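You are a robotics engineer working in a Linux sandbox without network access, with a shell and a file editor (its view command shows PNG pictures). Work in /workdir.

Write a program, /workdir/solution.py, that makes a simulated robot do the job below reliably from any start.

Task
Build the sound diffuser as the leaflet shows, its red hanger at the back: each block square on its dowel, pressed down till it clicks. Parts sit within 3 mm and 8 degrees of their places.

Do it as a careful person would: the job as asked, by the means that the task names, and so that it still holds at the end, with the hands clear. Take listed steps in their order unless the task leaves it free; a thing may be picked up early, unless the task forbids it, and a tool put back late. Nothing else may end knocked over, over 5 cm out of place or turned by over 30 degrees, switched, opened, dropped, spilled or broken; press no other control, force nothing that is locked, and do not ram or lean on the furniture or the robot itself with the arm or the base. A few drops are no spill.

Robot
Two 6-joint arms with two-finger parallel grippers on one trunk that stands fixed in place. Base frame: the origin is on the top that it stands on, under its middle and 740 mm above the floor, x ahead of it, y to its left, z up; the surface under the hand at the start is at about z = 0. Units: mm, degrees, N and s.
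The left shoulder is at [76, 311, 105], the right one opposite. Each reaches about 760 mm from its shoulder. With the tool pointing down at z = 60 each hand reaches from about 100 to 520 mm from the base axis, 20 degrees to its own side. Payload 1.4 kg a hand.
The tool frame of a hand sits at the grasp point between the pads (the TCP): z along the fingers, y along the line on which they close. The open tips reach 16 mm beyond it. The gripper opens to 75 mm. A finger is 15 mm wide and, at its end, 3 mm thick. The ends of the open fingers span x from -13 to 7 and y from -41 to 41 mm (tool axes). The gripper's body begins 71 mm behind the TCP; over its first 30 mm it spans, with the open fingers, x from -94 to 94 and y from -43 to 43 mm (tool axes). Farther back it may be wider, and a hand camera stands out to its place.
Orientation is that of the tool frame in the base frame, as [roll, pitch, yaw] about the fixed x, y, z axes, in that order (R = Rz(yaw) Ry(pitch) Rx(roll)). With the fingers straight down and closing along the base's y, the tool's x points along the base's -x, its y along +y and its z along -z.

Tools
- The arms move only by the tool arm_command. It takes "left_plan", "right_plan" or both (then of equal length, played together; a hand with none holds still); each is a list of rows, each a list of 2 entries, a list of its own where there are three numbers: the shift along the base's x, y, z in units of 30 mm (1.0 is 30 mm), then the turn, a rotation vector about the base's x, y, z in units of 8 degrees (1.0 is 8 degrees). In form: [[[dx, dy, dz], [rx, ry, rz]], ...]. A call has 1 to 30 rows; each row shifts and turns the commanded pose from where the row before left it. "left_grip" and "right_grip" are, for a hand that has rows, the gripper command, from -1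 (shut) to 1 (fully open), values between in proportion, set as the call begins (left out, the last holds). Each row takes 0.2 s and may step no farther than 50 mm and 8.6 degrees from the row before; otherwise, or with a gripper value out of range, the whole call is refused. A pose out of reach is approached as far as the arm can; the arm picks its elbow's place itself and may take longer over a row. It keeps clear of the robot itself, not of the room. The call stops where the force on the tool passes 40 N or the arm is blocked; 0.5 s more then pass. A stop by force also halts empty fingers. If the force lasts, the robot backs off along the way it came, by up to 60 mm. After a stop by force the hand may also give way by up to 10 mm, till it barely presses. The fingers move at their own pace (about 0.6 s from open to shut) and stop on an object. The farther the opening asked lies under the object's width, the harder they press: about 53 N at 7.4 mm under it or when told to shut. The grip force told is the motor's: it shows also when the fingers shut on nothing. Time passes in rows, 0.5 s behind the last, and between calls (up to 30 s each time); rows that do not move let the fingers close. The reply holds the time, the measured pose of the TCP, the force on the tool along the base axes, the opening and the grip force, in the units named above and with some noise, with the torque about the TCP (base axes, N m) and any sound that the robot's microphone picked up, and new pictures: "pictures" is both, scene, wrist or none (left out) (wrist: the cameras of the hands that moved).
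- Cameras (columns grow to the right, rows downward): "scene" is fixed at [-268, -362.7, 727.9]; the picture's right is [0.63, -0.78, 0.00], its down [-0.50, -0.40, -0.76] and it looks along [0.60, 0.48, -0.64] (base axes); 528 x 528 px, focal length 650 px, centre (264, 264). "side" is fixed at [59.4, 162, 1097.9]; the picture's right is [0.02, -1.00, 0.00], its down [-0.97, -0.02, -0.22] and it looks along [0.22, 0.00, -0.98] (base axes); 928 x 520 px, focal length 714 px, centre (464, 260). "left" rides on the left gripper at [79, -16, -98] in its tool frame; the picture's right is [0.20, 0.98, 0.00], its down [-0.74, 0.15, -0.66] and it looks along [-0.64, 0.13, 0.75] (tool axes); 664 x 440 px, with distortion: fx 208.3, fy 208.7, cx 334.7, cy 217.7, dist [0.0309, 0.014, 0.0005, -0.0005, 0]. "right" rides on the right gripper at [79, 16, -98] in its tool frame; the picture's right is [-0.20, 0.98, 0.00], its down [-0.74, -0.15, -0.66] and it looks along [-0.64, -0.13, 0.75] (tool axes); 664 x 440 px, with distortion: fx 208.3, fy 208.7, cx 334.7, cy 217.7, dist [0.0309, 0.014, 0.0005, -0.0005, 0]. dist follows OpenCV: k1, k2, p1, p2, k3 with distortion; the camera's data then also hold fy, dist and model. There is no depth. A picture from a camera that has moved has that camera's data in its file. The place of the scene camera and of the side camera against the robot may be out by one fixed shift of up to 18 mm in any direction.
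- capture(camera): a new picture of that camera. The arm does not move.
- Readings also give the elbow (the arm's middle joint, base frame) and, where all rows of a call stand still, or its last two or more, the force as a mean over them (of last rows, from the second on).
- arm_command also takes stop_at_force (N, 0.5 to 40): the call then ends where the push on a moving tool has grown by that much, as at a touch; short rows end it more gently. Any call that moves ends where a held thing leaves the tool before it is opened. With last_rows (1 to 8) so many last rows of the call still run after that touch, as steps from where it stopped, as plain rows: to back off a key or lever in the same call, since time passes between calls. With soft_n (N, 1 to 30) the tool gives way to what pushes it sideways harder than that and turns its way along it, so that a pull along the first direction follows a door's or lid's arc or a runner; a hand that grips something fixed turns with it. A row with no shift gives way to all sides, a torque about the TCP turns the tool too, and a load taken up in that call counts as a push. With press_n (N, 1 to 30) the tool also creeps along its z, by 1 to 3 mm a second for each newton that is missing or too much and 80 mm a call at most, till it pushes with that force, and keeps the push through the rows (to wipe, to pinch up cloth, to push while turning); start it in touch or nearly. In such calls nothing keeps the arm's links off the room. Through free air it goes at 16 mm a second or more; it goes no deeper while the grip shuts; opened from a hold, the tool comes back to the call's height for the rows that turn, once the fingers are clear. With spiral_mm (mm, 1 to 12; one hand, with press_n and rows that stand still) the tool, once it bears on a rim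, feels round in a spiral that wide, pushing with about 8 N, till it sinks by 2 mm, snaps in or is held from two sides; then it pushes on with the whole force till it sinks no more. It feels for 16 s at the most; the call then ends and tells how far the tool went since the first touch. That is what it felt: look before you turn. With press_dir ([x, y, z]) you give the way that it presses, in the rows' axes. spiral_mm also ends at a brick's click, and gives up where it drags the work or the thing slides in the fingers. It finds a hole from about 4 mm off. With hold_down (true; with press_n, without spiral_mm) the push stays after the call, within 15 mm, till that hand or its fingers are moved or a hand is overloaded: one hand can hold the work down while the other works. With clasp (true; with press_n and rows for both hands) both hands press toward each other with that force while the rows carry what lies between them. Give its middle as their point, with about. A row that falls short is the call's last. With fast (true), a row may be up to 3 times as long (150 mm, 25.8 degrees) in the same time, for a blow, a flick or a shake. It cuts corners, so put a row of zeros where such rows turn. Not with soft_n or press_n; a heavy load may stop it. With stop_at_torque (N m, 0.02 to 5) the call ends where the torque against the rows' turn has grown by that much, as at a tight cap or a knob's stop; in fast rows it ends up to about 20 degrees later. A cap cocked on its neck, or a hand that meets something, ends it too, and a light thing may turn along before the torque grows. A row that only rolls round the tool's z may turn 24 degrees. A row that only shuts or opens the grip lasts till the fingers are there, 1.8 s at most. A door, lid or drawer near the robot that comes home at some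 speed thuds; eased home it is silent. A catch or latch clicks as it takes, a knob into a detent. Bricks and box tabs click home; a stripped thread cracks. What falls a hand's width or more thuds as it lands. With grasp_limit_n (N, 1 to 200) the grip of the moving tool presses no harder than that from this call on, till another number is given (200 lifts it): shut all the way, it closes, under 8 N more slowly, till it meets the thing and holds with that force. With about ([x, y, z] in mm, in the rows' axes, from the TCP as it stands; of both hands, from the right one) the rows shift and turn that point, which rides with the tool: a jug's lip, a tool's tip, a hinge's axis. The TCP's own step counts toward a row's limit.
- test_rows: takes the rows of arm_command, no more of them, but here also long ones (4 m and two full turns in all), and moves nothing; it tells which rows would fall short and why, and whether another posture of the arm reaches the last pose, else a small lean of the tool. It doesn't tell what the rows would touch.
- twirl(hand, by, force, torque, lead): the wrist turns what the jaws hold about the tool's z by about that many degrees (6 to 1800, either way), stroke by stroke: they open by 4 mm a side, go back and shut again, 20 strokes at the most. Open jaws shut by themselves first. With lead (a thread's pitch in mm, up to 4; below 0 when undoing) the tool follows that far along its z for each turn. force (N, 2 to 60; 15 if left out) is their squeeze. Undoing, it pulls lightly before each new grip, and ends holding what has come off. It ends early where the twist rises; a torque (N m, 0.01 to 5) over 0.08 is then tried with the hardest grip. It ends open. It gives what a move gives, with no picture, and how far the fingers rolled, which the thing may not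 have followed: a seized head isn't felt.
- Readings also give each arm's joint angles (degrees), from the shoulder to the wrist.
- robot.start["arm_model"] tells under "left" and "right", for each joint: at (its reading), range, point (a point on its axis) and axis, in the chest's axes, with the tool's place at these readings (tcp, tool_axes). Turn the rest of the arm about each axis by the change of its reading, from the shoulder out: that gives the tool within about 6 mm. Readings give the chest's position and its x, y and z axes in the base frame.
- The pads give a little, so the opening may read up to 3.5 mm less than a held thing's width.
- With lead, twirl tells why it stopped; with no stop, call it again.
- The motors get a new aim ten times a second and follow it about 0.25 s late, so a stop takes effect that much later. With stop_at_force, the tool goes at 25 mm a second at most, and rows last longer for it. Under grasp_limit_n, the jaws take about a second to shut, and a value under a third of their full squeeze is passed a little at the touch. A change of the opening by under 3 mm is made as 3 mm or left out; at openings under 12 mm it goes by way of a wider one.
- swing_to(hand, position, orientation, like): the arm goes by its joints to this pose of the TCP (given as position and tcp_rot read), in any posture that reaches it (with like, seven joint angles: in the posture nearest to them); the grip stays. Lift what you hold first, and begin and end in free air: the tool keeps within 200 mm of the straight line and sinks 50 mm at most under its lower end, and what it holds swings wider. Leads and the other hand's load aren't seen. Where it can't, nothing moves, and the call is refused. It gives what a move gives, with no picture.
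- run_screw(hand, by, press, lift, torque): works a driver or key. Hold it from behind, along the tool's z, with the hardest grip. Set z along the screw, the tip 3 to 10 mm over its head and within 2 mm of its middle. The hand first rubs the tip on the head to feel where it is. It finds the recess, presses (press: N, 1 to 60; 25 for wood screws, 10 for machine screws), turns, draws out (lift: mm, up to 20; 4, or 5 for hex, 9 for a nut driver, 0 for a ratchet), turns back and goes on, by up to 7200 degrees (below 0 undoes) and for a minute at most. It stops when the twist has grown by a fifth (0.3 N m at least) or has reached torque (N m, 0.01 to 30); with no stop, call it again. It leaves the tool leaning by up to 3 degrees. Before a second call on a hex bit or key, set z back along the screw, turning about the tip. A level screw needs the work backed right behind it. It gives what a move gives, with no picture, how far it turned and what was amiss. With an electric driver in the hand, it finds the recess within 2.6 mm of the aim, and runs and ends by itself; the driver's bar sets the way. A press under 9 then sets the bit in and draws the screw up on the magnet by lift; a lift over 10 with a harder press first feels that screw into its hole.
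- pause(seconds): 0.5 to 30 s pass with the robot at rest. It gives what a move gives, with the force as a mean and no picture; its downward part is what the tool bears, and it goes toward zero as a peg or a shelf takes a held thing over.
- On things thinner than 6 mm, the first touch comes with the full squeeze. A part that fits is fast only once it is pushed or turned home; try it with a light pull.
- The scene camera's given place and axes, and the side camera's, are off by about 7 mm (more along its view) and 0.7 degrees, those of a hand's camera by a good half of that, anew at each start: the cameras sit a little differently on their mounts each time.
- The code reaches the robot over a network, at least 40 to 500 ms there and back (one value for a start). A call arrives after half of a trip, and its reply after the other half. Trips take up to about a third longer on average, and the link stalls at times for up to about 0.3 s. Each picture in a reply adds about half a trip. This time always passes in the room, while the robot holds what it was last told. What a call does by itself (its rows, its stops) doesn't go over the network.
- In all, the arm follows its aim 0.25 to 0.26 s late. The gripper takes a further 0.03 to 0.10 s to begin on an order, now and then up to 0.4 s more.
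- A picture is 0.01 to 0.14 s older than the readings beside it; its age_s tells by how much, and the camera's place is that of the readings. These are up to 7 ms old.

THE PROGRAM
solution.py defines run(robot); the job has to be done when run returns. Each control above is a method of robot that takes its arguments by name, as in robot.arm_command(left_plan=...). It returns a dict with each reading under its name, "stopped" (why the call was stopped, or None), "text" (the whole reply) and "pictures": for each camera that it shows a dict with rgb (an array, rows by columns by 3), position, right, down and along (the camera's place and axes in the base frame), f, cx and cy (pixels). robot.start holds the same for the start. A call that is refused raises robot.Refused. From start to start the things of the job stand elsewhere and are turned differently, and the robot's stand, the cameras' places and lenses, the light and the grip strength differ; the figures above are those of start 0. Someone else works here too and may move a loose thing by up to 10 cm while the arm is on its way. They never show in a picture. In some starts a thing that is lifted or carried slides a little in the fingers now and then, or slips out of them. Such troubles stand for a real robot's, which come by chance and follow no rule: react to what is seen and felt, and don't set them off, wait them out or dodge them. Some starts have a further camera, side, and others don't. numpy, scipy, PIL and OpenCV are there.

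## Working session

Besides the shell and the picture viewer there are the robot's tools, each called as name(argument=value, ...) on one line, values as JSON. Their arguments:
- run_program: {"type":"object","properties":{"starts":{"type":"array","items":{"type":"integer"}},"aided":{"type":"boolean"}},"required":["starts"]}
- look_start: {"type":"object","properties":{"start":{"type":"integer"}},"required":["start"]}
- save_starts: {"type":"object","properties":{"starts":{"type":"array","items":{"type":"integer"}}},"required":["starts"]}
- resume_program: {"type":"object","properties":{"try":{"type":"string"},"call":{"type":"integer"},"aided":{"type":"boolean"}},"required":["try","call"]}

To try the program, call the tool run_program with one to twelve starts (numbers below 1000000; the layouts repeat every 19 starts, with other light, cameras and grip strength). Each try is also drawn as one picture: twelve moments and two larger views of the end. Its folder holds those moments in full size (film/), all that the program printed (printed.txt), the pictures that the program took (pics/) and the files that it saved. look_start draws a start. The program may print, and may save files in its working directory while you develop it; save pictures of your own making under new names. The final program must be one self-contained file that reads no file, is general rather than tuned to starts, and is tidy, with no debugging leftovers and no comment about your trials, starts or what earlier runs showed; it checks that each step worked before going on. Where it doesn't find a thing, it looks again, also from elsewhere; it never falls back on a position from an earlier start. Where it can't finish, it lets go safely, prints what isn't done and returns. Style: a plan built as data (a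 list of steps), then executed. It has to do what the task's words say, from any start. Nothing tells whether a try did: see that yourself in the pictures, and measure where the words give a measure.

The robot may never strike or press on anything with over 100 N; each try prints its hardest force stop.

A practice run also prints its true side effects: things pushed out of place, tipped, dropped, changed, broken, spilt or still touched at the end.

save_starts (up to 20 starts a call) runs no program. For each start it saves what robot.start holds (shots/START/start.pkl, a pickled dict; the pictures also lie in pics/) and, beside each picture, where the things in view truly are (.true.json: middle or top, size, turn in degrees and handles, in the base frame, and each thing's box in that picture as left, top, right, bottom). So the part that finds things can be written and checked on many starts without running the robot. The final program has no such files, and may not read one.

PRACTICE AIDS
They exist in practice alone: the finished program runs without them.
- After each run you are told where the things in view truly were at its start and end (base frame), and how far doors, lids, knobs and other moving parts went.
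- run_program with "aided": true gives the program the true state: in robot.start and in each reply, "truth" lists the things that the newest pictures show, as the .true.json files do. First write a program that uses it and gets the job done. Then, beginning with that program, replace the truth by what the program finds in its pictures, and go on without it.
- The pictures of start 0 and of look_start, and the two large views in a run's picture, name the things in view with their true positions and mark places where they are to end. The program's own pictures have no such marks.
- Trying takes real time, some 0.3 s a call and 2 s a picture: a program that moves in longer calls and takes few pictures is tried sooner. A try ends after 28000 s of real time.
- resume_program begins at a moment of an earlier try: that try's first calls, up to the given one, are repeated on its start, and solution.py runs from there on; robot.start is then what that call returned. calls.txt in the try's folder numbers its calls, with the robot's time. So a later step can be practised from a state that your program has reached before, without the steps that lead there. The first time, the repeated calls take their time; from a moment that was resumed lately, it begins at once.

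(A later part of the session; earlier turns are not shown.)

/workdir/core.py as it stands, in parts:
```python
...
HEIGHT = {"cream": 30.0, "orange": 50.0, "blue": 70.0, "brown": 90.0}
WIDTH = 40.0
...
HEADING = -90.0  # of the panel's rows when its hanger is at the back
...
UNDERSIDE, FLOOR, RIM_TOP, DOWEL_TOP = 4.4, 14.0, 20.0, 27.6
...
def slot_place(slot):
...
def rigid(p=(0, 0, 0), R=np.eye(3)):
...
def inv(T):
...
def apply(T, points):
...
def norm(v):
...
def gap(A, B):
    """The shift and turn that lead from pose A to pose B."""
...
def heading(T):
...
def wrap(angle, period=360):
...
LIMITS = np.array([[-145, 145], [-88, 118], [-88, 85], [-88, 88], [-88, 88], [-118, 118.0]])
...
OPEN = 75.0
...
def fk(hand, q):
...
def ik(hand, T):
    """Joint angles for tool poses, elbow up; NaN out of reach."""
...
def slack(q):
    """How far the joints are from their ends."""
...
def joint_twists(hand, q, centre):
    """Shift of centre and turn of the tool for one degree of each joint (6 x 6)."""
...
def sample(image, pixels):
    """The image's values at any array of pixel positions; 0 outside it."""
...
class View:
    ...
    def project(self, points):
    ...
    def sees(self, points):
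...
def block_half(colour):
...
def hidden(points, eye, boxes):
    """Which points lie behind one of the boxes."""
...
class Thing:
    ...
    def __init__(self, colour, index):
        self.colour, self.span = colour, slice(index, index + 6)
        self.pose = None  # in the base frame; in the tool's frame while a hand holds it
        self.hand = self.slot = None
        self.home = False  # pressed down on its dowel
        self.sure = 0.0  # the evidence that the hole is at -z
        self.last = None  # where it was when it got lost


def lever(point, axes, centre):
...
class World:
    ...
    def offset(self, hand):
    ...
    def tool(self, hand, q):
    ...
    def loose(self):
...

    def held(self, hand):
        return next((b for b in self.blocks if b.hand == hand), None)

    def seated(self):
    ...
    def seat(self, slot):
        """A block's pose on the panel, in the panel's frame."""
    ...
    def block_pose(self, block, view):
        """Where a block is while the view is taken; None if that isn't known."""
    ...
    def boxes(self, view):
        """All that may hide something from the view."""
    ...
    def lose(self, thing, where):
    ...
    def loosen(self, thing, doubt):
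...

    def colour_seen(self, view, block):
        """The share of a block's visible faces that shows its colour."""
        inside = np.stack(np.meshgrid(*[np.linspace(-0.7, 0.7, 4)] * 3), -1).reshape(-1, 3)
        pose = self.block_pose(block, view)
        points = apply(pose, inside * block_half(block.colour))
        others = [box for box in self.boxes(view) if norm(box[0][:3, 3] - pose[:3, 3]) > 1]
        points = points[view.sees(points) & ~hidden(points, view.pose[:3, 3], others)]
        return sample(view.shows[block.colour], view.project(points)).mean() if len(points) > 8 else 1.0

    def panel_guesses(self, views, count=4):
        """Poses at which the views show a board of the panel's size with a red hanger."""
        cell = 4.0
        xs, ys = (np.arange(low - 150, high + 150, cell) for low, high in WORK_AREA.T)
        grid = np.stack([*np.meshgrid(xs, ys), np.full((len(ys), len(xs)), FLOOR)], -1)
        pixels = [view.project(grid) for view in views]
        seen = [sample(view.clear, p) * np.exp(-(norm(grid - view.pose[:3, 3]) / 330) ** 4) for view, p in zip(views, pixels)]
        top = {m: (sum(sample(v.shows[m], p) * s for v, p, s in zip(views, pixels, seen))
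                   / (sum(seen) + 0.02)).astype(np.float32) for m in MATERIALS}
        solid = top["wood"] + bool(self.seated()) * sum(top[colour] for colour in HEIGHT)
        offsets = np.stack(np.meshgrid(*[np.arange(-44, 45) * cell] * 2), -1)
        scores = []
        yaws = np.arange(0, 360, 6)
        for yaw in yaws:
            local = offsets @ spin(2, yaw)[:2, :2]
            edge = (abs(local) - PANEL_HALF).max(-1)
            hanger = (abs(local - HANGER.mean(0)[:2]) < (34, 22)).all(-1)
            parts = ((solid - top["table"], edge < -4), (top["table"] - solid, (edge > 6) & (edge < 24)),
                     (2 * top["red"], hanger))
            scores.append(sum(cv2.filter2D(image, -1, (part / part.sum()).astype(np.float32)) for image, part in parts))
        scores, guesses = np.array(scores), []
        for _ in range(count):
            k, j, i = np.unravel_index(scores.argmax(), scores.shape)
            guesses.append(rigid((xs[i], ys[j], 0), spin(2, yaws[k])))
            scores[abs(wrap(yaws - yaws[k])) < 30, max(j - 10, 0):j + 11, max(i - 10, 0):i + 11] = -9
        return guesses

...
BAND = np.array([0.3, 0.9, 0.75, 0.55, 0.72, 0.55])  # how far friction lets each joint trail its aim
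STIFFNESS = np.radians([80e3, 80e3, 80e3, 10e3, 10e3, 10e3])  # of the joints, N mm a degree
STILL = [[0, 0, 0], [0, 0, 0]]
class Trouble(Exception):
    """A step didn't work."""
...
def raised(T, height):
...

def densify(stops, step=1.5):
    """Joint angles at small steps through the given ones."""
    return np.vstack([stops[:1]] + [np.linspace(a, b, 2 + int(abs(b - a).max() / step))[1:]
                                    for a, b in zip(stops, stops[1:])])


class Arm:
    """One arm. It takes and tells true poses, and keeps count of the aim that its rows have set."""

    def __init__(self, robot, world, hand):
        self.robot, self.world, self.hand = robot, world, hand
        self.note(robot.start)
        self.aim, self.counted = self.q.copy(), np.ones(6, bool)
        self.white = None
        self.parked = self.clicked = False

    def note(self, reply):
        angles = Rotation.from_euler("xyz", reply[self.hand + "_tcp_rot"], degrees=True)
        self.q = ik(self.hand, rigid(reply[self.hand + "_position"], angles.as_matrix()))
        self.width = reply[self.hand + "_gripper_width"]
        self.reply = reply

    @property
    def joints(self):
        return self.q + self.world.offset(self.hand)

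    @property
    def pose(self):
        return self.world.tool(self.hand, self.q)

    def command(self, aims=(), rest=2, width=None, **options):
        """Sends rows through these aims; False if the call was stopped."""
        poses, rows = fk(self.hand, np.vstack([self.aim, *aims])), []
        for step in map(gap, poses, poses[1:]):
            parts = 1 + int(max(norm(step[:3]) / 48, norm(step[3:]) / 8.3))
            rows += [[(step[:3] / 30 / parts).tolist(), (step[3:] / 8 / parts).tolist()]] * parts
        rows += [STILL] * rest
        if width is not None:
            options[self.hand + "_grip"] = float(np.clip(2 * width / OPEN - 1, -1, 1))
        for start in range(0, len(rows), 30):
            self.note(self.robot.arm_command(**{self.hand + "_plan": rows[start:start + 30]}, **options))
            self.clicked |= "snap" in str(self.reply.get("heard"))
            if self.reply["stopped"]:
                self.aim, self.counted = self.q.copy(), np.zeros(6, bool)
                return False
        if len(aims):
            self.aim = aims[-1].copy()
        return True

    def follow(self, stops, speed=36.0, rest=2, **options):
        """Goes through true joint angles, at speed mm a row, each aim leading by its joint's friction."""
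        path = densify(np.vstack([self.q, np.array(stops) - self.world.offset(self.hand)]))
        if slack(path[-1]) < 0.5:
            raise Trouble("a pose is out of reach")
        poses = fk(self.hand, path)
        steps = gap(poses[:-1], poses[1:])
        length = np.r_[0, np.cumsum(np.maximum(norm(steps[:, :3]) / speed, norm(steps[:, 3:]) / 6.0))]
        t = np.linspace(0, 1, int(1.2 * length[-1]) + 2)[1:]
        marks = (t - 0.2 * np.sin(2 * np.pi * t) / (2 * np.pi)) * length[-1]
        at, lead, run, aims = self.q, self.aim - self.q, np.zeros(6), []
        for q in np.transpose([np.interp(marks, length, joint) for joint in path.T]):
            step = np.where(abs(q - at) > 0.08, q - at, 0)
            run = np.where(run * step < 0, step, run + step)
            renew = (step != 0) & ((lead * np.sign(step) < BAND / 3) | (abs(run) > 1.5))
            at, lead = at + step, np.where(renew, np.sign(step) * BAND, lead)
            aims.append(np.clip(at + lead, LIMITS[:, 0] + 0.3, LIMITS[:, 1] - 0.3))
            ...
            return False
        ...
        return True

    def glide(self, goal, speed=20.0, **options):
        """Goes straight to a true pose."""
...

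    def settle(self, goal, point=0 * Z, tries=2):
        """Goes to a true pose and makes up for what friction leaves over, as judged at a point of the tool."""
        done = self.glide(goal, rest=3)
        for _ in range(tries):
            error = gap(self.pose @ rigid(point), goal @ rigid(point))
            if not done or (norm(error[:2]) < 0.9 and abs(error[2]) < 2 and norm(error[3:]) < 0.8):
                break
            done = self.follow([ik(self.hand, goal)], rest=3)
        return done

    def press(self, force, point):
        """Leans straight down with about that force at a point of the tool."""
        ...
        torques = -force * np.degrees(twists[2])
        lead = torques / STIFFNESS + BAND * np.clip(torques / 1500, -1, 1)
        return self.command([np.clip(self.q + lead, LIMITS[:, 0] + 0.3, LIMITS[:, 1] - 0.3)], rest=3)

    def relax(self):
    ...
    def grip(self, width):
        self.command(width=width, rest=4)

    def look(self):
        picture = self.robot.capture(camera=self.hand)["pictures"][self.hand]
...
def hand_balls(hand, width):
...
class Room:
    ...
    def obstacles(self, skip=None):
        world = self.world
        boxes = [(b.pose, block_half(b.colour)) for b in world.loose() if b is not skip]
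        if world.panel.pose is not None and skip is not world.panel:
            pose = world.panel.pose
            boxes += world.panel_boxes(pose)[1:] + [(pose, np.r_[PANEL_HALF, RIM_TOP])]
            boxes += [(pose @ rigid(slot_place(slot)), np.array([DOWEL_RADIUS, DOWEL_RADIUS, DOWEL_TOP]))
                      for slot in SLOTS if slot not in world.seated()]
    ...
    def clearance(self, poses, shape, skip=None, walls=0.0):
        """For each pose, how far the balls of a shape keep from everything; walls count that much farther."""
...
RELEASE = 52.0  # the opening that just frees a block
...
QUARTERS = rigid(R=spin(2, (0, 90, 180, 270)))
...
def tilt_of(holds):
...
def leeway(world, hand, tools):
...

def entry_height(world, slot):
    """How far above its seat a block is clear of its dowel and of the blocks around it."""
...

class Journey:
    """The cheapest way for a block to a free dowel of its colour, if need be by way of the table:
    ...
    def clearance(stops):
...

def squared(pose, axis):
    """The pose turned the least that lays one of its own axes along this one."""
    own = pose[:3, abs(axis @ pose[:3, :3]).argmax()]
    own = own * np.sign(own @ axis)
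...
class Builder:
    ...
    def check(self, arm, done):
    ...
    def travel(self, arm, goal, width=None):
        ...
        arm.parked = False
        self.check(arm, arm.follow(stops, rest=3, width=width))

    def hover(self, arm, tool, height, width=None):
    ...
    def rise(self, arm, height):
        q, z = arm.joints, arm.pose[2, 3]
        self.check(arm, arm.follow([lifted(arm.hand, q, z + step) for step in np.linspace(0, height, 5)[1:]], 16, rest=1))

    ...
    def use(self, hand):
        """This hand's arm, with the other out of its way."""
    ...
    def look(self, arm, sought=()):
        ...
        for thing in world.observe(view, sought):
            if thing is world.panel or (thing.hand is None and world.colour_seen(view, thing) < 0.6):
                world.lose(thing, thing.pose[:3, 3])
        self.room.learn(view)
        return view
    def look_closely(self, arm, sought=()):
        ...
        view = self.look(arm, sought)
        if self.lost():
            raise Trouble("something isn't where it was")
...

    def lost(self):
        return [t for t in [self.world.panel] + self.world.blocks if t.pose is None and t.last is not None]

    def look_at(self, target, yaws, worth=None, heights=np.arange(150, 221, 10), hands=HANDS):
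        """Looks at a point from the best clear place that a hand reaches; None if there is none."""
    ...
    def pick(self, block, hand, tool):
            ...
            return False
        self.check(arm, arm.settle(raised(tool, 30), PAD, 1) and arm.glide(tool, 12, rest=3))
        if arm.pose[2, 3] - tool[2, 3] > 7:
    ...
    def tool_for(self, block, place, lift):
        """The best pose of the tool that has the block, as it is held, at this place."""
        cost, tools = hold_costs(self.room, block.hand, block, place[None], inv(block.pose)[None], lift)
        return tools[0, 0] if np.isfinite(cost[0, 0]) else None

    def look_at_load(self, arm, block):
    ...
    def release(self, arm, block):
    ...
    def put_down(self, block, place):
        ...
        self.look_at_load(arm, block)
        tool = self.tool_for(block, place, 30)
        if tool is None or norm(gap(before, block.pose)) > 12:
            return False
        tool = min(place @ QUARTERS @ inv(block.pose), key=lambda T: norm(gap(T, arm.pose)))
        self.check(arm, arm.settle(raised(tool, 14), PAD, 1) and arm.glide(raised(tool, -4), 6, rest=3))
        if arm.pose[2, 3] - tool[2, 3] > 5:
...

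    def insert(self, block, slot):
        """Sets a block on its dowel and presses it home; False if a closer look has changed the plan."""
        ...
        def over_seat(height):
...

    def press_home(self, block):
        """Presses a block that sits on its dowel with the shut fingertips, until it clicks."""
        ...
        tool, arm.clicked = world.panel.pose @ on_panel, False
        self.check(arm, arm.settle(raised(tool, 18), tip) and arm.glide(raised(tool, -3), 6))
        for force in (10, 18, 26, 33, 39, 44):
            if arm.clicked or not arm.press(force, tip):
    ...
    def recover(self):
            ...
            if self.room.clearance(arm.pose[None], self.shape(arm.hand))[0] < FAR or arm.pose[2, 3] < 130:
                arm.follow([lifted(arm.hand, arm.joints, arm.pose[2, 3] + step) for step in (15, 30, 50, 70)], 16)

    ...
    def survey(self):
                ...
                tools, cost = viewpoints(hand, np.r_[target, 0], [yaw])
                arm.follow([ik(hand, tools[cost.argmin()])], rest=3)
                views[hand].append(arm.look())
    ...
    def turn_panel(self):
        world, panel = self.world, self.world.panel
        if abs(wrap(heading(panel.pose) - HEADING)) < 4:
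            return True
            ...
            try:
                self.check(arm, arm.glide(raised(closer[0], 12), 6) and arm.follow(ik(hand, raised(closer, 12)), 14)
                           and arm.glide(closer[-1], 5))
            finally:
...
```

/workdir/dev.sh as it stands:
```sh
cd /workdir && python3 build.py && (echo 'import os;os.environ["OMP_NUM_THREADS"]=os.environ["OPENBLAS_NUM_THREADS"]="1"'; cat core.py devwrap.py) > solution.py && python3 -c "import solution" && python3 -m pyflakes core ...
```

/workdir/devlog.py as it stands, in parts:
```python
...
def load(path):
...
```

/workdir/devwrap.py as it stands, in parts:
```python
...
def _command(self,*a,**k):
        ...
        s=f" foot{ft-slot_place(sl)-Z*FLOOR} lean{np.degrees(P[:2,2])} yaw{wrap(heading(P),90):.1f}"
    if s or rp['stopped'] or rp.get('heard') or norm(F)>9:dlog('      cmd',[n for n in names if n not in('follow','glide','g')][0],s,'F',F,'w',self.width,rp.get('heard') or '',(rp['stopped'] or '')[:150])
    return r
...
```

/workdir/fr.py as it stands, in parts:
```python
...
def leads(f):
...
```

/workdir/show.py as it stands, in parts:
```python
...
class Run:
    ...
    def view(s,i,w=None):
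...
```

```bash
cd /workdir && export OMP_NUM_THREADS=1 && python3 -c "
import matplotlib" 2>&1; cat > t26.py <<'EOF'
import pickle,numpy as np,sys
np.set_printoptions(precision=2,suppress=True,linewidth=200)
D=pickle.load(open(sys.argv[1]+'/exp.pkl','rb'));q0=D[0][2]
for tag,a,q,t in D:print(str(tag)[:16].ljust(16),q-q0,'lead',a-q)
EOF
python3 t26.py runs/012_start0
```

```text
Traceback (most recent call last):
  File "<string>", line 2, in <module>
    import matplotlib
ModuleNotFoundError: No module named 'matplotlib'
start            [0. 0. 0. 0. 0. 0.] lead [ 0.49 -0.8   1.01 -1.01 -0.71  0.82]
('ramp', 0.15)   [ 0.27  0.06  0.12 -0.16 -0.12  0.45] lead [ 0.37 -0.71  0.74 -0.7  -0.44  0.52]
('ramp', 0.15)   [ 0.31  0.05  0.18 -0.21 -0.1   0.4 ] lead [ 0.47 -0.55  0.53 -0.5  -0.31  0.72]
('ramp', 0.15)   [ 0.52  0.07  0.11 -0.16 -0.13  0.51] lead [ 0.41 -0.43  0.45 -0.4  -0.13  0.77]
('ramp', 0.15)   [ 0.72  0.05  0.13 -0.17 -0.08  0.7 ] lead [ 0.36 -0.25  0.27 -0.24 -0.03  0.72]
('ramp', 0.15)   [ 0.78  0.12  0.12 -0.14 -0.03  0.95] lead [ 0.45 -0.18  0.13 -0.12  0.07  0.62]
wait             [ 0.8   0.13  0.11 -0.14 -0.04  0.97] lead [ 0.44 -0.18  0.14 -0.12  0.08  0.6 ]
('ramp', 0.15)   [ 0.88  0.15  0.1  -0.16  0.07  0.95] lead [ 0.5  -0.05  0.01  0.05  0.12  0.77]
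('ramp', 0.15)   [ 1.03  0.17  0.06 -0.13  0.03  1.09] lead [ 0.51  0.08 -0.1   0.17  0.31  0.78]
('ramp', 0.15)   [ 1.35  0.17  0.03 -0.09 -0.05  1.41] lead [ 0.34  0.23 -0.22  0.28  0.54  0.62]
('ramp', 0.15)   [ 1.36  0.08  0.17 -0.22  0.34  1.41] lead [ 0.47  0.47 -0.52  0.56  0.3   0.76]
('ramp', 0.15)   [ 1.54  0.12  0.11 -0.21  0.39  1.59] lead [ 0.44  0.57 -0.6   0.7   0.4   0.73]
wait             [ 1.56  0.13  0.1  -0.21  0.38  1.61] lead [ 0.43  0.57 -0.59  0.7   0.4   0.72]
('ramp', 0.15)   [1.62 0.16 0.03 0.08 0.65 1.58] lead [ 0.52  0.69 -0.68  0.56  0.29  0.89]
('ramp', 0.15)   [ 1.86  0.1   0.12 -0.06  0.67  1.8 ] lead [ 0.43  0.9  -0.92  0.85  0.42  0.82]
('ramp', 0.15)   [ 1.98  0.39 -0.01  0.26  0.84  1.95] lead [ 0.46  0.76 -0.94  0.68  0.4   0.82]
('ramp', 0.15)   [ 2.1   0.7  -0.32  0.61  1.09  2.08] lead [ 0.49  0.6  -0.78  0.48  0.3   0.84]
('ramp', 0.15)   [ 2.21  0.7  -0.34  0.64  1.06  2.19] lead [ 0.53  0.75 -0.9   0.6   0.48  0.88]
wait             [ 2.24  0.75 -0.44  0.69  1.05  2.22] lead [ 0.5   0.7  -0.81  0.56  0.48  0.86]
('ramp', 0.15)   [ 2.52  0.74 -0.43  0.67  1.11  2.39] lead [ 0.37  0.86 -0.97  0.73  0.58  0.83]
('ramp', 0.15)   [ 2.57  0.99 -0.68  1.04  1.28  2.47] lead [ 0.46  0.75 -0.87  0.51  0.56  0.9 ]
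('ramp', 0.15)   [ 2.91  1.41 -1.11  1.31  1.42  3.  ] lead [ 0.28  0.49 -0.59  0.38  0.57  0.52]
('ramp', 0.15)   [ 2.84  1.39 -1.14  1.38  1.84  2.94] lead [ 0.5   0.66 -0.7   0.46  0.29  0.74]
('ramp', 0.15)   [ 2.92  1.4  -1.19  1.41  1.83  3.01] lead [ 0.57  0.79 -0.81  0.59  0.46  0.81]
wait             [ 2.93  1.44 -1.24  1.43  1.82  3.02] lead [ 0.56  0.76 -0.75  0.56  0.47  0.8 ]
('ramp', 0.15)   [ 3.02  1.51 -1.42  1.78  2.09  3.03] lead [ 0.62  0.83 -0.73  0.37  0.35  0.95]
('ramp', 0.15)   [ 3.33  1.54 -1.45  1.78  2.02  3.33] lead [ 0.46  0.95 -0.85  0.51  0.57  0.79]
('ramp', -0.15)  [ 3.24  1.54 -1.46  1.78  2.13  3.25] lead [ 0.39  0.81 -0.68  0.37  0.3   0.72]
('ramp', -0.15)  [ 3.15  1.66 -1.56  1.86  2.15  3.26] lead [ 0.34  0.54 -0.43  0.14  0.13  0.56]
('ramp', -0.15)  [ 3.19  1.6  -1.56  1.83  2.03  3.3 ] lead [ 0.14  0.44 -0.29  0.02  0.11  0.37]
('ramp', -0.15)  [ 3.14  1.63 -1.61  1.85  2.04  3.25] lead [ 0.04  0.27 -0.09 -0.16 -0.05  0.27]
('ramp', -0.15)  [ 3.02  1.62 -1.59  1.85  2.04  3.22] lead [ 0.02  0.13  0.05 -0.31 -0.2   0.15]
wait             [ 3.01  1.64 -1.61  1.85  2.04  3.22] lead [ 0.03  0.11  0.07 -0.31 -0.21  0.16]
('ramp', -0.15)  [ 3.05  1.65 -1.63  1.88  1.94  3.25] lead [-0.16 -0.05  0.23 -0.48 -0.25 -0.03]
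('ramp', -0.15)  [ 2.97  1.56 -1.56  1.8   1.91  3.27] lead [-0.23 -0.12  0.32 -0.55 -0.37 -0.2 ]
('ramp', -0.15)  [ 2.83  1.52 -1.52  1.8   1.92  3.24] lead [-0.25 -0.22  0.42 -0.7  -0.53 -0.31]
('ramp', -0.15)  [ 2.79  1.53 -1.53  1.75  1.71  3.18] lead [-0.35 -0.38  0.59 -0.8  -0.47 -0.41]
('ramp', -0.15)  [ 2.56  1.5  -1.5   1.74  1.76  2.97] lead [-0.28 -0.5   0.7  -0.95 -0.67 -0.35]
wait             [ 2.55  1.49 -1.46  1.72  1.77  2.95] lead [-0.26 -0.49  0.67 -0.92 -0.68 -0.33]
('ramp', -0.15)  [ 2.55  1.53 -1.49  1.67  1.45  2.95] lead [-0.41 -0.69  0.85 -1.03 -0.51 -0.47]
('ramp', -0.15)  [ 2.31  1.48 -1.43  1.51  1.27  2.71] lead [-0.32 -0.78  0.94 -1.02 -0.48 -0.39]
('ramp', -0.15)  [ 2.11  1.43 -0.97  0.89  1.25  2.6 ] lead [-0.27 -0.89  0.62 -0.54 -0.61 -0.43]
('ramp', -0.15)  [ 1.86  1.36 -0.89  0.9   1.21  2.36] lead [-0.17 -0.96  0.7  -0.71 -0.72 -0.34]
('ramp', -0.15)  [ 1.59  1.15 -0.6   0.64  1.1   2.19] lead [-0.06 -0.9   0.56 -0.6  -0.77 -0.31]
wait             [ 1.59  1.15 -0.6   0.64  1.1   2.19] lead [-0.06 -0.9   0.56 -0.6  -0.77 -0.31]
('ramp', -0.15)  [ 1.54  1.12 -0.55  0.62  1.12  2.13] lead [-0.15 -1.02  0.65 -0.73 -0.93 -0.41]
('ramp', -0.15)  [ 1.52  0.71 -0.18  0.26  0.63  2.09] lead [-0.28 -0.76  0.44 -0.51 -0.59 -0.52]
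('ramp', -0.15)  [ 1.4   0.7  -0.17  0.28  0.56  1.97] lead [-0.31 -0.9   0.58 -0.68 -0.67 -0.55]
('ramp', -0.15)  [ 1.17  0.68 -0.16  0.29  0.52  1.75] lead [-0.23 -1.03  0.72 -0.85 -0.78 -0.48]
('ramp', -0.15)  [ 1.12  0.57 -0.1   0.03  0.06  1.69] lead [-0.34 -1.07  0.8  -0.73 -0.47 -0.57]
wait             [ 1.11  0.54 -0.04  0.    0.06  1.68] lead [-0.33 -1.04  0.75 -0.71 -0.47 -0.56]
('ramp', -0.15)  [ 1.01  0.41  0.03 -0.04  0.06  1.58] lead [-0.38 -1.06  0.83 -0.82 -0.62 -0.61]
('ramp', -0.15)  [ 0.7   0.11  0.22 -0.13  0.    1.26] lead [-0.21 -0.91  0.79 -0.88 -0.72 -0.44]
('ramp', -0.15)  [ 0.64  0.05  0.27 -0.24  0.1   1.2 ] lead [-0.3  -1.    0.88 -0.92 -0.96 -0.53]
('ramp', -0.15)  [ 0.65  0.11  0.3  -0.3  -0.58  1.12] lead [-0.46 -1.21  1.   -1.01 -0.43 -0.59]
('ramp', -0.15)  [ 0.38 -0.1   0.43 -0.53 -0.6   0.94] lead [-0.35 -1.16  1.02 -0.93 -0.56 -0.57]
wait             [ 0.37 -0.12  0.46 -0.53 -0.6   0.93] lead [-0.34 -1.13  0.99 -0.92 -0.57 -0.56]
('ramp', -0.15)  [ 0.28 -0.24  0.62 -0.77 -0.61  0.84] lead [-0.4  -1.16  0.99 -0.83 -0.7  -0.61]
('ramp', 0.5)    [ 0.48 -0.38  0.78 -0.9  -0.63  0.83] lead [-0.09 -0.52  0.32 -0.21 -0.18 -0.1 ]
('ramp', 0.5)    [ 0.66 -0.28  0.72 -0.86 -0.53  0.9 ] lead [ 0.23 -0.12 -0.12  0.25  0.22  0.32]
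('ramp', 0.5)    [ 0.94 -0.32  0.74 -0.9  -0.21  1.17] lead [ 0.45  0.41 -0.64  0.79  0.4   0.55]
('ramp', 0.5)    [ 1.47 -0.06  0.39 -0.09  0.3   1.73] lead [ 0.41  0.66 -0.79  0.48  0.39  0.49]
('ramp', 0.5)    [ 1.95  0.58 -0.25  0.4   0.89  2.22] lead [ 0.44  0.52 -0.64  0.5   0.3   0.51]
wait             [ 2.    0.51 -0.2   0.32  0.86  2.26] lead [ 0.39  0.59 -0.7   0.57  0.33  0.46]
('ramp', 0.5)    [ 2.72  0.98 -0.64  0.82  1.15  2.8 ] lead [ 0.16  0.61 -0.76  0.58  0.54  0.42]
('ramp', 0.5)    [ 2.91  1.36 -1.08  1.34  1.83  3.  ] lead [ 0.48  0.73 -0.82  0.56  0.36  0.72]
('ramp', 0.5)    [ 3.56  1.74 -1.37  1.7   2.43  3.57] lead [ 0.33  0.86 -1.03  0.69  0.26  0.65]
('ramp', 0.5)    [ 4.08  2.26 -1.88  2.02  2.72  4.  ] lead [ 0.31  0.83 -1.01  0.88  0.47  0.72]
('ramp', 0.5)    [ 4.47  3.12 -2.7   2.85  3.27  4.43] lead [ 0.42  0.48 -0.69  0.54  0.42  0.79]
wait             [ 4.49  3.13 -2.76  2.9   3.27  4.45] lead [ 0.4   0.47 -0.63  0.49  0.42  0.77]
('ramp', -0.5)   [ 4.39  3.1  -2.76  2.85  3.14  4.45] lead [-0.   -0.   -0.14  0.04  0.05  0.27]
('ramp', -0.5)   [ 4.15  3.1  -2.83  2.95  3.05  4.41] lead [-0.26 -0.5   0.43 -0.56 -0.37 -0.19]
('ramp', -0.5)   [ 3.64  3.02 -2.69  2.57  2.75  3.99] lead [-0.26 -0.92  0.79 -0.68 -0.56 -0.27]
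('ramp', -0.5)   [ 3.39  2.76 -2.24  2.12  2.2   3.82] lead [-0.5  -1.16  0.85 -0.73 -0.51 -0.6 ]
('ramp', -0.5)   [ 2.83  2.28 -1.77  1.75  1.72  3.25] lead [-0.44 -1.18  0.88 -0.86 -0.53 -0.53]
wait             [ 2.82  2.25 -1.74  1.75  1.72  3.24] lead [-0.43 -1.15  0.85 -0.85 -0.53 -0.52]
('ramp', -0.5)   [ 2.32  1.81 -1.44  1.4   1.21  2.72] lead [-0.43 -1.21  1.04 -1.01 -0.52 -0.5 ]
('ramp', -0.5)   [ 1.76  1.28 -0.81  0.69  0.78  2.25] lead [-0.37 -1.19  0.92 -0.79 -0.59 -0.53]
('ramp', -0.5)   [ 1.21  0.8  -0.39  0.32  0.41  1.69] lead [-0.33 -1.21  1.   -0.93 -0.72 -0.47]
('ramp', -0.5)   [ 0.64  0.09  0.3  -0.25 -0.17  1.11] lead [-0.25 -0.99  0.81 -0.86 -0.64 -0.38]
('ramp', -0.5)   [ 0.21 -0.32  0.59 -0.67 -0.57  0.67] lead [-0.33 -1.08  1.02 -0.94 -0.75 -0.45]
wait             [ 0.19 -0.34  0.62 -0.69 -0.56  0.65] lead [-0.31 -1.07  0.98 -0.92 -0.75 -0.43]
('dither', 1)    [ 0.24  0.24  0.39 -0.28 -0.74  0.73] lead [-0.03  0.15 -0.33  0.31 -0.12 -0.21]
('dither', 1)    [ 0.58  0.23  0.27 -0.76 -0.25  0.74] lead [ 0.13 -0.71  0.43 -0.68  0.1  -0.03]
('dither', 1)    [ 0.25  0.19  0.34 -0.76 -0.95  0.72] lead [-0.33 -0.06 -0.04 -0.   -0.2  -0.22]
('dither', 1)    [ 0.02 -0.11  0.68 -0.73 -0.76  1.17] lead [-0.3  -0.6   0.34 -0.31  0.17  0.25]
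('dither', 1)    [ 0.71 -0.04  0.72 -0.82 -0.88  1.26] lead [ 0.22  0.06 -0.03 -0.23 -0.22  0.14]
('dither', 1)    [ 0.42 -0.4   0.65 -0.56 -0.51  1.26] lead [-0.2  -0.55  0.16  0.32  0.13  0.06]
('dither', 1)    [-0.33 -0.27  0.61 -0.89 -0.34  1.2 ] lead [-0.22 -0.02 -0.05 -0.5   0.    0.01]
('dither', 1)    [ 0.05 -0.24  0.81 -0.8  -0.37  1.19] lead [ 0.3  -0.48  0.35  0.13 -0.17 -0.14]
('dither', 2)    [-0.27  0.17  1.07 -0.13 -1.    1.14] lead [-0.1   0.   -0.15 -0.1  -0.05 -0.01]
('dither', 2)    [-0.12 -1.03  1.48 -0.18  0.18  0.67] lead [-0.18  0.02 -0.29  0.06 -0.14 -0.06]
('dither', 2)    [-0.06 -0.7   0.84 -0.24  0.02  0.61] lead [-0.11 -0.43  0.02 -0.1  -0.04 -0.31]
('dither', 2)    [-0.17  0.35  0.89  0.28 -1.11  0.68] lead [-0.09 -0.46  0.22 -0.23 -0.01 -0.06]
('dither', 2)    [ 0.88 -0.38  0.86 -1.34 -0.32  1.29] lead [-0.05 -0.08 -0.1  -0.11  0.04  0.04]
('dither', 2)    [ 0.87  0.23  1.23 -1.24 -0.06  0.37] lead [-0.16  0.05 -0.35  0.14 -0.07 -0.18]
('dither', 2)    [ 0.76 -0.88  1.22 -1.24 -0.69  0.4 ] lead [-0.04 -0.15 -0.08  0.01 -0.07 -0.05]
('dither', 2)    [ 0.5  -1.    0.75 -1.44 -0.77  0.5 ] lead [-0.    0.15 -0.29 -0.04 -0.17  0.03]
```

```bash
cd /workdir && export OMP_NUM_THREADS=1 && cat > t27.py <<'EOF'
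from fr import *
import itertools
data={}
for f in ('runs/011_start0','runs/011_start18'):
    for d in leads(f):
        data.setdefault((f,d['h']),[]).append(d)
def ways(d):
    # direction in which each joint last moved, from a backlash model run over the aims
    A=d['A'];q=d['q0'].copy();way=np.zeros(6);run=np.zeros(6)
    for a in A[1:]:
        n=np.clip(q,a-BAND*.8,a+BAND*.8);s=n-q;run=np.where(run*s<0,s,run+s);q=n
    return np.sign(run)*(abs(run)>.35)*(abs(A[-1]-A[0])>.1)
def ev(qn,kb,verbose=False):
    E=[];L=[]
    for key,D in data.items():
        sag=np.zeros(6);band=BAND.copy();doubt=np.full(6,.05)
        for d in D:
            lead=d['A'][-1]-d['q']
            if d['stop'] or abs(lead).max()>3:
                doubt[:]=1
                if d['stop']:sag[:]=0
                continue
            if d['rest']<2 or abs(d['F'][2])>3.5:continue
            w=ways(d);miss=(lead-sag-w*band)*abs(w)
            if abs(w).sum()>=3 and doubt.max()<.5:
                E.append(np.where(w!=0,miss,np.nan));T=fk(key[1],d['q']);L.append(joint_twists(key[1],d['q'],apply(T,Z*30))[:3]@miss)
            g=doubt/(doubt+.04)*abs(w)*(qn>0);sag+=g*miss;doubt=(1-g)*doubt+qn
            if qn==0:doubt[:]=0
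            band=np.clip(band+kb*miss*w,.5*BAND,1.8*BAND)
        if verbose:print(key,sag,band)
    L=np.array(L)
    return np.sqrt(np.nanmean(np.square(E),0)),np.median(abs(L),0),np.percentile(norm(L[:,:2]),[50,80,95]),len(L)
for qn,kb in [(0,0),(0,.1),(.001,.05),(.003,.05),(.003,.1),(.003,.2),(.01,.1),(.03,.1),(.03,.2)]:print(qn,kb,*ev(qn,kb))
ev(.003,.1,True)
EOF
python3 t27.py
```

```text
0 0 [0.32 0.52 0.67 0.55 0.28 0.56] [1.76 0.86 1.13] [2.36 3.36 5.23] 224
0 0.1 [0.29 0.48 0.63 0.48 0.26 0.47] [1.34 0.69 1.12] [1.64 3.54 5.04] 224
0.001 0.05 [0.22 0.39 0.33 0.29 0.22 0.27] [0.8  0.54 0.82] [1.21 1.98 3.39] 190
0.003 0.05 [0.22 0.39 0.33 0.29 0.22 0.27] [0.74 0.58 0.77] [1.17 1.93 3.39] 190
0.003 0.1 [0.22 0.4  0.34 0.29 0.21 0.28] [0.79 0.59 0.81] [1.19 1.91 3.39] 190
0.003 0.2 [0.23 0.4  0.35 0.31 0.22 0.29] [0.83 0.57 0.8 ] [1.25 1.94 3.44] 190
0.01 0.1 [0.23 0.41 0.35 0.3  0.22 0.28] [0.75 0.6  0.87] [1.22 1.93 3.2 ] 190
0.03 0.1 [0.24 0.42 0.36 0.3  0.23 0.29] [0.83 0.6  0.93] [1.24 2.01 3.45] 190
0.03 0.2 [0.25 0.42 0.37 0.32 0.24 0.3 ] [0.84 0.62 0.82] [1.28 2.18 3.32] 190
('runs/011_start0', 'left') [ 0.13 -2.48  3.55 -2.    0.15  0.65] [0.37 0.7  0.65 0.6  0.6  0.68]
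('runs/011_start0', 'right') [ 0.2   0.62 -0.52 -0.11 -0.15  0.19] [0.36 1.09 0.68 0.79 0.47 0.67]
('runs/011_start18', 'left') [ 0.53 -0.26  1.6   0.28 -0.59  0.6 ] [0.18 0.53 0.53 0.5  0.48 0.44]
('runs/011_start18', 'right') [-0.04  0.28 -0.    0.3   0.11  0.02] [0.35 1.1  0.74 0.37 0.72 0.5 ]
```

```bash
cd /workdir && export OMP_NUM_THREADS=1 && grep -h GONE runs/011_start*/trace.txt | sed 's/.*GONE/GONE/' | cut -c1-40 | awk '{print $2}' | cut -d'[' -f1 | sort | uniq -c; grep -n "GONE" runs/011_start*/trace.txt | grep -v "GONE cream" | cut -c1-330; grep -n "GONE cream" runs/011_start18/trace.txt | cut -c1-300 | head -5
```

```text
      1 blue#14|
     18 cream#5|
runs/011_start18/trace.txt:8:[63]     look right  wood:94/0.87[-0.3 -0.7 -0.   0.  -0.  -0. ] cream:23/0.91[-1.5  0.   0.2 -0.   0.3 -0. ] blue:18/0.00[ 0.1 -0.9  0.  -0.   0.  -0. ] GONE blue#14|[381.4  -4.9  41.8]s6.0
113:[180]     look left  wood:120/0.83[ 0.1  0.   0.  -0.   0.  -0. ] cream:24/0.92[ 0.1  0.  -0.2 -0.   0.6 -0. ] cream:31/0.48[ 0.  0. -0.  0. -0. -0.] GONE cream#5|[296.5 470.3  21.2]s6.0
125:[191]     look left  wood:121/0.85[-0.  -0.2  0.  -0.   0.   0. ] cream:24/1.00[-0.1  0.   0.2 -0.   0.  -0. ] cream:29/0.45[ 0.  0. -0.  0.  0.  0.] GONE cream#5|[296.4 470.5  21.1]s5.9
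137:[202]     look left  wood:121/0.83[ 0.  -0.2  0.  -0.   0.   0. ] cream:24/1.00[-0.   0.   0.7  0.   0.4 -0. ] cream:31/0.52[ 0.  0. -0.  0.  0.  0.] GONE cream#5|[296.2 470.4  21.2]s5.7
149:[213]     look left  wood:121/0.87[-0.1 -0.2  0.  -0.   0.   0. ] cream:24/1.00[-0.   0.   0.6 -0.   0.7 -0. ] cream:30/0.43[ 0.  0. -0.  0.  0.  0.] GONE cream#5|[296.2 470.5  21.1]s5.8
161:[224]     look left  wood:120/0.82[-0.1 -0.2  0.  -0.   0.  -0. ] cream:24/1.00[-0.1  0.   0.5 -0.  -0.2 -0. ] cream:31/0.45[ 0.  0. -0.  0.  0.  0.] GONE cream#5|[296.3 470.7  21. ]s5.7
```

```bash
cd /workdir && export OMP_NUM_THREADS=1
python3 - <<'EOF'
import re
p='src/5_arm.py';s=open(p).read()
a=s.index('class Arm:');b=s.index('    def glide(')
s=s[:a]+'''class Arm:
    """One arm. It takes and tells true poses, and keeps count of the aim that its rows have set."""

    def __init__(self, robot, world, hand):
        self.robot, self.world, self.hand = robot, world, hand
        self.note(robot.start)
        self.aim, self.doubt, self.band = self.q.copy(), np.full(6, 0.2), BAND.copy()
        self.white = None
        self.parked = self.clicked = False

    def note(self, reply):
        angles = Rotation.from_euler("xyz", reply[self.hand + "_tcp_rot"], degrees=True)
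        self.q = ik(self.hand, rigid(reply[self.hand + "_position"], angles.as_matrix()))
        self.width = reply[self.hand + "_gripper_width"]
        self.reply = reply

    @property
    def joints(self):
        return self.q + self.world.offset(self.hand)

    @property
    def pose(self):
        return self.world.tool(self.hand, self.q)

    def command(self, aims=(), rest=2, width=None):
        """Sends rows through these aims; False if the call was stopped."""
        aims = np.vstack([self.aim] + [within(aim, 0.4) for aim in aims])
        poses, rows = fk(self.hand, aims), []
        for step in map(gap, poses, poses[1:]):
            parts = 1 + int(max(norm(step[:3]) / 48, norm(step[3:]) / 8.3))
            rows += [[(step[:3] / 30 / parts).tolist(), (step[3:] / 8 / parts).tolist()]] * parts
        rows += [STILL] * rest
        grip = {} if width is None else {self.hand + "_grip": float(np.clip(2 * width / OPEN - 1, -1, 1))}
        for start in range(0, len(rows), 30):
            self.note(self.robot.arm_command(**{self.hand + "_plan": rows[start:start + 30]}, **grip))
            self.clicked |= "snap" in str(self.reply.get("heard"))
            if self.reply["stopped"]:
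                self.aim, self.doubt = self.q.copy(), np.ones(6)
                return False
        self.aim = aims[-1]
        return True

    def learn(self, way):
        """After a free move that each joint ended this way (-1, 0, 1): learns its sag and its friction."""
        miss = (self.aim - self.q - way * self.band) * abs(way)
        self.doubt += 0.002 + (miss / 5) ** 2
        gain = abs(way) * self.doubt / (self.doubt + 0.04)
        self.aim, self.doubt = self.aim - gain * miss, (1 - gain) * self.doubt
        self.band = np.clip(self.band + 0.06 * way * np.clip(miss, -0.5, 0.5), 0.5 * BAND, 1.8 * BAND)

    def follow(self, stops, speed=36.0, rest=3, width=None, free=True):
        """Goes through true joint angles, at speed mm a row, each aim leading by its joint's friction."""
        stops = np.array(stops) - self.world.offset(self.hand)
        if slack(stops).min() < -9:
            raise Trouble("a pose is out of reach")
        path = densify(np.vstack([self.q, within(stops, 1.0)]))
        poses = fk(self.hand, path)
        steps = gap(poses[:-1], poses[1:])
        length = np.r_[0, np.cumsum(np.maximum(norm(steps[:, :3]) / speed, norm(steps[:, 3:]) / 6.0))]
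        t = np.linspace(0, 1, int(1.2 * length[-1]) + 2)[1:]
        marks = (t - 0.2 * np.sin(2 * np.pi * t) / (2 * np.pi)) * length[-1]
        at, lead, run, aims = self.q, self.aim - self.q, np.zeros(6), []
        for q in np.transpose([np.interp(marks, length, joint) for joint in path.T]):
            step = np.where(abs(q - at) > 0.12, q - at, 0)
            run = np.where(run * step < 0, step, run + step)
            at, lead = at + step, np.where(step, np.sign(step) * self.band, lead)
            aims.append(at + lead)
        done = self.command(aims, rest, width)
        if done and free:
            self.learn(np.sign(run) * (abs(run) > 0.3))
        return done

    def nudge(self, steps, free=True):
        """Turns some joints a little and leaves the others' aims as they are."""
        way = np.sign(steps)
        done = self.command([np.where(way, self.q + steps + way * self.band, self.aim)], rest=3)
        if done and free:
            self.learn(way)
        return done

    def thread(self, point, target):
        """Lowers a point of the tool through a target just below it. Joints start with a jerk, so swing
        and wrist line it up first and the shoulder alone takes it through."""
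        for remaining in range(7, -1, -1):
            here = apply(self.pose, point)
            moves = joint_twists(self.hand, self.joints, here)[:3, [0, 1, 3]]
            swing, drop, wrist = np.linalg.solve(moves / norm(moves.T), target - here)
            steps = np.array([swing, drop - 4.5, wrist])
            steps *= (abs(steps) > (0.65, 2.2, 0.8)) * (remaining > 0)
            through = not steps[[0, 2]].any() and drop < 8
            if through:
                steps[1] = drop + 5
            done = self.nudge(np.eye(6)[:, [0, 1, 3]] @ (steps / norm(moves.T)), free=not through)
            if through or not done:
                break
        return done

'''+s[b:]
s=s.replace('''def densify(stops''','''def within(q, margin):
    return np.clip(q, LIMITS[:, 0] + margin, LIMITS[:, 1] - margin)


def densify(stops''')
s=s.replace('''        done = self.glide(goal, rest=3)
''','''        done = self.glide(goal)
''').replace('''            if not done or (norm(error[:2]) < 0.9 and abs(error[2]) < 2 and norm(error[3:]) < 0.8):
                break
            done = self.follow([ik(self.hand, goal)], rest=3)''','''            if not done or (norm(error[:2]) < 1.5 and abs(error[2]) < 2 and norm(error[3:]) < 1):
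                break
            done = self.follow([ik(self.hand, goal)])''')
s=s.replace('''        lead = torques / STIFFNESS + BAND * np.clip(torques / 1500, -1, 1)
        return self.command([np.clip(self.q + lead, LIMITS[:, 0] + 0.3, LIMITS[:, 1] - 0.3)], rest=3)''','''        return self.command([self.q + torques / STIFFNESS + self.band * np.clip(torques / 1500, -1, 1)], rest=3)''')
s=s.replace('''        self.command(width=width, rest=4)
''','''        self.command(width=width, rest=4)
        self.doubt += 0.02
''')
open(p,'w').write(s)

p='src/3_world.py';s=open(p).read()
s=s.replace('''        self.last = None  # where it was when it got lost
''','''        self.last = None  # where it was when it got lost
        self.alarms = 0  # how often a passing look has missed it
''')
a=s.index('    def colour_seen(');b=s.index('    def panel_guesses(')
s=s[:a]+'''    def colour_seen(self, view, block):
        """The share of a block's upper face that shows its colour; 1 if that is out of sight."""
        pose, half = self.block_pose(block, view), block_half(block.colour)
        up = np.eye(3)[abs(pose[2, :3]).argmax()]
        inside = np.stack(np.meshgrid(*[np.linspace(-0.7, 0.7, 4)] * 3), -1).reshape(-1, 3)
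        points = apply(pose, (inside * (1 - up) + up * np.sign(pose[2, :3])) * half)
        points = points[view.sees(points) & ~hidden(points, view.pose[:3, 3], self.boxes(view))]
        return sample(view.shows[block.colour], view.project(points)).mean() if len(points) > 32 else 1.0

'''+s[b:]
open(p,'w').write(s)

p='src/6_room.py';s=open(p).read()
s=s.replace('''        boxes = [(b.pose, block_half(b.colour)) for b in world.loose() if b is not skip]
''','''        boxes = [(b.pose, block_half(b.colour)) for b in world.loose() if b is not skip]
        for thing in world.lost():  # may be anywhere near where it was
            blocks, reach = (world.seated().values(), 240) if thing is world.panel else ([thing], 110)
            boxes.append((rigid(thing.last), np.array([reach, reach, FLOOR + max([WIDTH] + [HEIGHT[b.colour] for b in blocks])])))
''')
open(p,'w').write(s)

p='src/3_world.py';s=open(p).read()
s=s.replace('''    def held(self, hand):''','''    def lost(self):
        return [t for t in [self.panel] + self.blocks if t.pose is None and t.slot is None and t.last is not None]

    def held(self, hand):''')
open(p,'w').write(s)

p='src/7_plan.py';s=open(p).read()
a=s.index('def entry_height(');b=s.index('class Journey:')
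s=s[:a]+'''def gates(world, slot):
    """What a block passes on its way down to a slot: the tops of the blocks around and then the dowel's,
    each as the place over the slot where its foot has most room."""
    around = [(slot_place(other) - slot_place(slot), HEIGHT[b.colour]) for other, b in world.seated().items()
              if abs(np.subtract(other, slot)).max() == 1]
    shifts, result = np.array([(x, y, 0) for x in (-1.2, 0, 1.2) for y in (-1.2, 0, 1.2)]), []
    for level in sorted({height for _, height in around}, reverse=True):
        gaps = np.array([abs(place - shifts).max(1) - WIDTH for place, height in around if height >= level])
        result.append(shifts[np.argmin(np.exp(-gaps).sum(0) + 0.01 * norm(shifts))] + Z * level)
    return result + [Z * (DOWEL_TOP - FLOOR)]


def entry_height(world, slot):
    return gates(world, slot)[0][2]


'''+s[b:]
open(p,'w').write(s)

p='src/8_builder.py';s=open(p).read()
s=s.replace('self.lost()','self.world.lost()')
s=s.replace('''    def lost(self):
        return [t for t in [self.world.panel] + self.world.blocks if t.pose is None and t.last is not None]

''','')
s=s.replace('''            if thing is world.panel or (thing.hand is None and world.colour_seen(view, thing) < 0.6):
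                world.lose(thing, thing.pose[:3, 3])
''','''            if thing is world.panel:
                world.lose(thing, thing.pose[:3, 3])
            elif not thing.hand and (thing in sought or thing.alarms < 2) and world.colour_seen(view, thing) < 0.4:
                thing.alarms += 1
                world.lose(thing, thing.pose[:3, 3])
''')
s=s.replace("arm.follow(stops, rest=3, width=width)","arm.follow(stops, width=width)")
s=s.replace("for step in np.linspace(0, height, 5)[1:]], 16, rest=1))","for step in np.linspace(0, height, 5)[1:]], 16, 1, free=False))")
s=s.replace("arm.glide(tool, 12, rest=3))","arm.glide(tool, 12, free=False))")
s=s.replace("arm.glide(raised(tool, -4), 6, rest=3))","arm.glide(raised(tool, -4), 6, free=False))")
s=s.replace("arm.follow([ik(hand, tools[cost.argmin()])], rest=3)","arm.follow([ik(hand, tools[cost.argmin()])])")
s=s.replace("arm.glide(raised(tool, -3), 6))","arm.glide(raised(tool, -3), 6, free=False))")
s=s.replace('''                self.check(arm, arm.glide(raised(closer[0], 12), 6) and arm.follow(ik(hand, raised(closer, 12)), 14)
                           and arm.glide(closer[-1], 5))''','''                self.check(arm, arm.glide(raised(closer[0], 12), 6, free=False)
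                           and arm.follow(ik(hand, raised(closer, 12)), 14, free=False) and arm.glide(closer[-1], 5, free=False))''')
s=s.replace('''        return tools[0, 0] if np.isfinite(cost[0, 0]) else None
''','''        if np.isinf(cost[0, 0]):
            raise Trouble("the block's place is out of reach as it is held")
        return tools[0, 0]
''')
s=s.replace('''        tool = self.tool_for(block, place, 30)
        if tool is None or norm(gap(before, block.pose)) > 12:
            return False
''','''        if norm(gap(before, block.pose)) > 12:
            return False
''')
a=s.index('    def insert(');b=s.index('    def press_home(')
s=s[:a]+'''    def over_seat(self, block, slot, height):
        """The tool's pose with the block, as it is held, this far over its seat."""
        tools = raised(self.world.panel.pose @ self.world.seat(slot) @ QUARTERS @ inv(block.pose), height)
        return min(tools, key=lambda T: norm(gap(T, self.arms[block.hand].pose)))

    def depth_left(self, block):
        """How far the held block's foot is above the panel's floor."""
        return apply(inv(self.world.panel.pose) @ self.arms[block.hand].pose, foot(block))[2] - FLOOR

    def still_fits(self, block, slot, entry):
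        """Whether the block can go to its seat from here, however it may have slid in the fingers."""
        arm, tools = self.arms[block.hand], np.array([self.over_seat(block, slot, h) for h in (0, entry + 12)])
        return (norm(gap(tools[1], arm.pose)) < 40 and tilt_of(inv(block.pose)) < 48
                and leeway(self.world, arm.hand, tools).min() > 1
                and self.room.clearance(tools[:1], hand_balls(arm.hand, RELEASE))[0] > 0)

    def insert(self, block, slot):
        """Sets a block on its dowel and presses it home; False if a closer look has changed the plan."""
        world, arm = self.world, self.use(block.hand)
        entry = entry_height(world, slot)
        self.hover(arm, self.tool_for(block, world.panel.pose @ world.seat(slot), entry + 20), entry + 28)
        self.look_at_load(arm, block)
        for aside in FEELERS:
            if not self.still_fits(block, slot, entry):
                return False
            self.check(arm, arm.settle(self.over_seat(block, slot, entry + 10), foot(block), 1))
            self.look_at_load(arm, block)
            if not self.still_fits(block, slot, entry):
                self.rise(arm, 20)
                return False
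            if self.lower(arm, block, slot, aside):
                break
            arm.relax()
            heights = np.linspace(self.depth_left(block) + 5, entry + 12, 4)
            self.check(arm, arm.follow([ik(arm.hand, self.over_seat(block, slot, h)) for h in heights], 12))
        else:
            raise Trouble(f"the {block.colour} block doesn't go onto its dowel")
        for force in PUSHES:
            if arm.clicked or not arm.press(force, foot(block)) or self.depth_left(block) < -9:
                break
        if not arm.clicked and arm.width < WIDTH - 5:
            raise Trouble("the block has left the fingers")
        self.release(arm, block)
        block.slot, block.pose, block.home = slot, None, arm.clicked
        world.loosen(world.panel, [1, 1, 0, 0, 0, 0.4])
        self.rise(arm, 45)
        return True

    def lower(self, arm, block, slot, aside):
        """Lowers the block past its neighbours onto the dowel; False if it comes to rest on an edge."""
        def sink(gate):
            goal = rigid(panel[:3, :3] @ gate) @ self.over_seat(block, slot, 0)
            self.check(arm, arm.glide(goal, 7, free=False))
            return self.depth_left(block) < gate[2] + 7.5

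        panel, arm.clicked = self.world.panel.pose, False
        *tops, dowel = gates(self.world, slot)
        for gate in tops + [dowel + np.r_[aside, 0]]:
            if not sink(gate + 4.5 * Z):
                return False
            if self.depth_left(block) > gate[2] - 3:
                self.check(arm, arm.thread(foot(block), apply(panel, slot_place(slot) + Z * FLOOR + gate)))
        return sink(-2 * Z) or arm.clicked

'''+s[b:]
s=s.replace('''        for force in (10, 18, 26, 33, 39, 44):''','''        for force in PUSHES:''')
s=s.replace('''

def squared(pose''','''PUSHES = (11, 17, 23, 29, 34, 39, 44)  # N, tried in turn until a block clicks
FEELERS = ((0, 0), (0, 0), (2, 0), (-2, 0), (0, 2), (0, -2), (2.5, 2.5), (-2.5, -2.5), (2.5, -2.5), (-2.5, 2.5))


def foot(block):
    """The mouth of a held block's hole, in the tool's frame."""
    return apply(block.pose, -Z * HEIGHT[block.colour] / 2)


def squared(pose''',1)
s=s.replace("for step in (15, 30, 50, 70)], 16)","for step in (15, 30, 50, 70)], 16, free=False)")
s=s.replace("abs(wrap(heading(panel.pose) - HEADING)) < 4","abs(wrap(heading(panel.pose) - HEADING)) < 3")
open(p,'w').write(s)
p='devwrap.py';s=open(p).read()
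s=s.replace("if n not in('follow','glide','g')","if n not in('follow','glide','g','nudge')")
open(p,'w').write(s)
EOF
bash dev.sh && python3 -m pyflakes core.py 2>/dev/null; python3 -c "import core" && sed -n 1,25p src/8_builder.py
```

```text
# -------------------------------------------------------------------------------------- the job

SURVEY = {  # where each hand's camera looks first, and with what yaw
    "left": (((350, 570), 40), ((280, 470), 0), ((400, 450), 0), ((380, 440), -60), ((370, 380), 70),
             ((290, 260), 10), ((300, 170), -60), ((300, 110), -10)),
    "right": (((370, -320), -30), ((290, -200), 0), ((400, -160), 0), ((380, -180), -65), ((380, -100), 70),
              ((290, -50), 0), ((300, 60), 60), ((290, 100), 15)),
}
PUSHES = (11, 17, 23, 29, 34, 39, 44)  # N, tried in turn until a block clicks
FEELERS = ((0, 0), (0, 0), (2, 0), (-2, 0), (0, 2), (0, -2), (2.5, 2.5), (-2.5, -2.5), (2.5, -2.5), (-2.5, 2.5))


def foot(block):
    """The mouth of a held block's hole, in the tool's frame."""
    return apply(block.pose, -Z * HEIGHT[block.colour] / 2)


def squared(pose, axis):
    """The pose turned the least that lays one of its own axes along this one."""
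    own = pose[:3, abs(axis @ pose[:3, :3]).argmax()]
    own = own * np.sign(own @ axis)
    return rigid(pose[:3, 3], turn(np.degrees(np.cross(own, axis))) @ pose[:3, :3])
```

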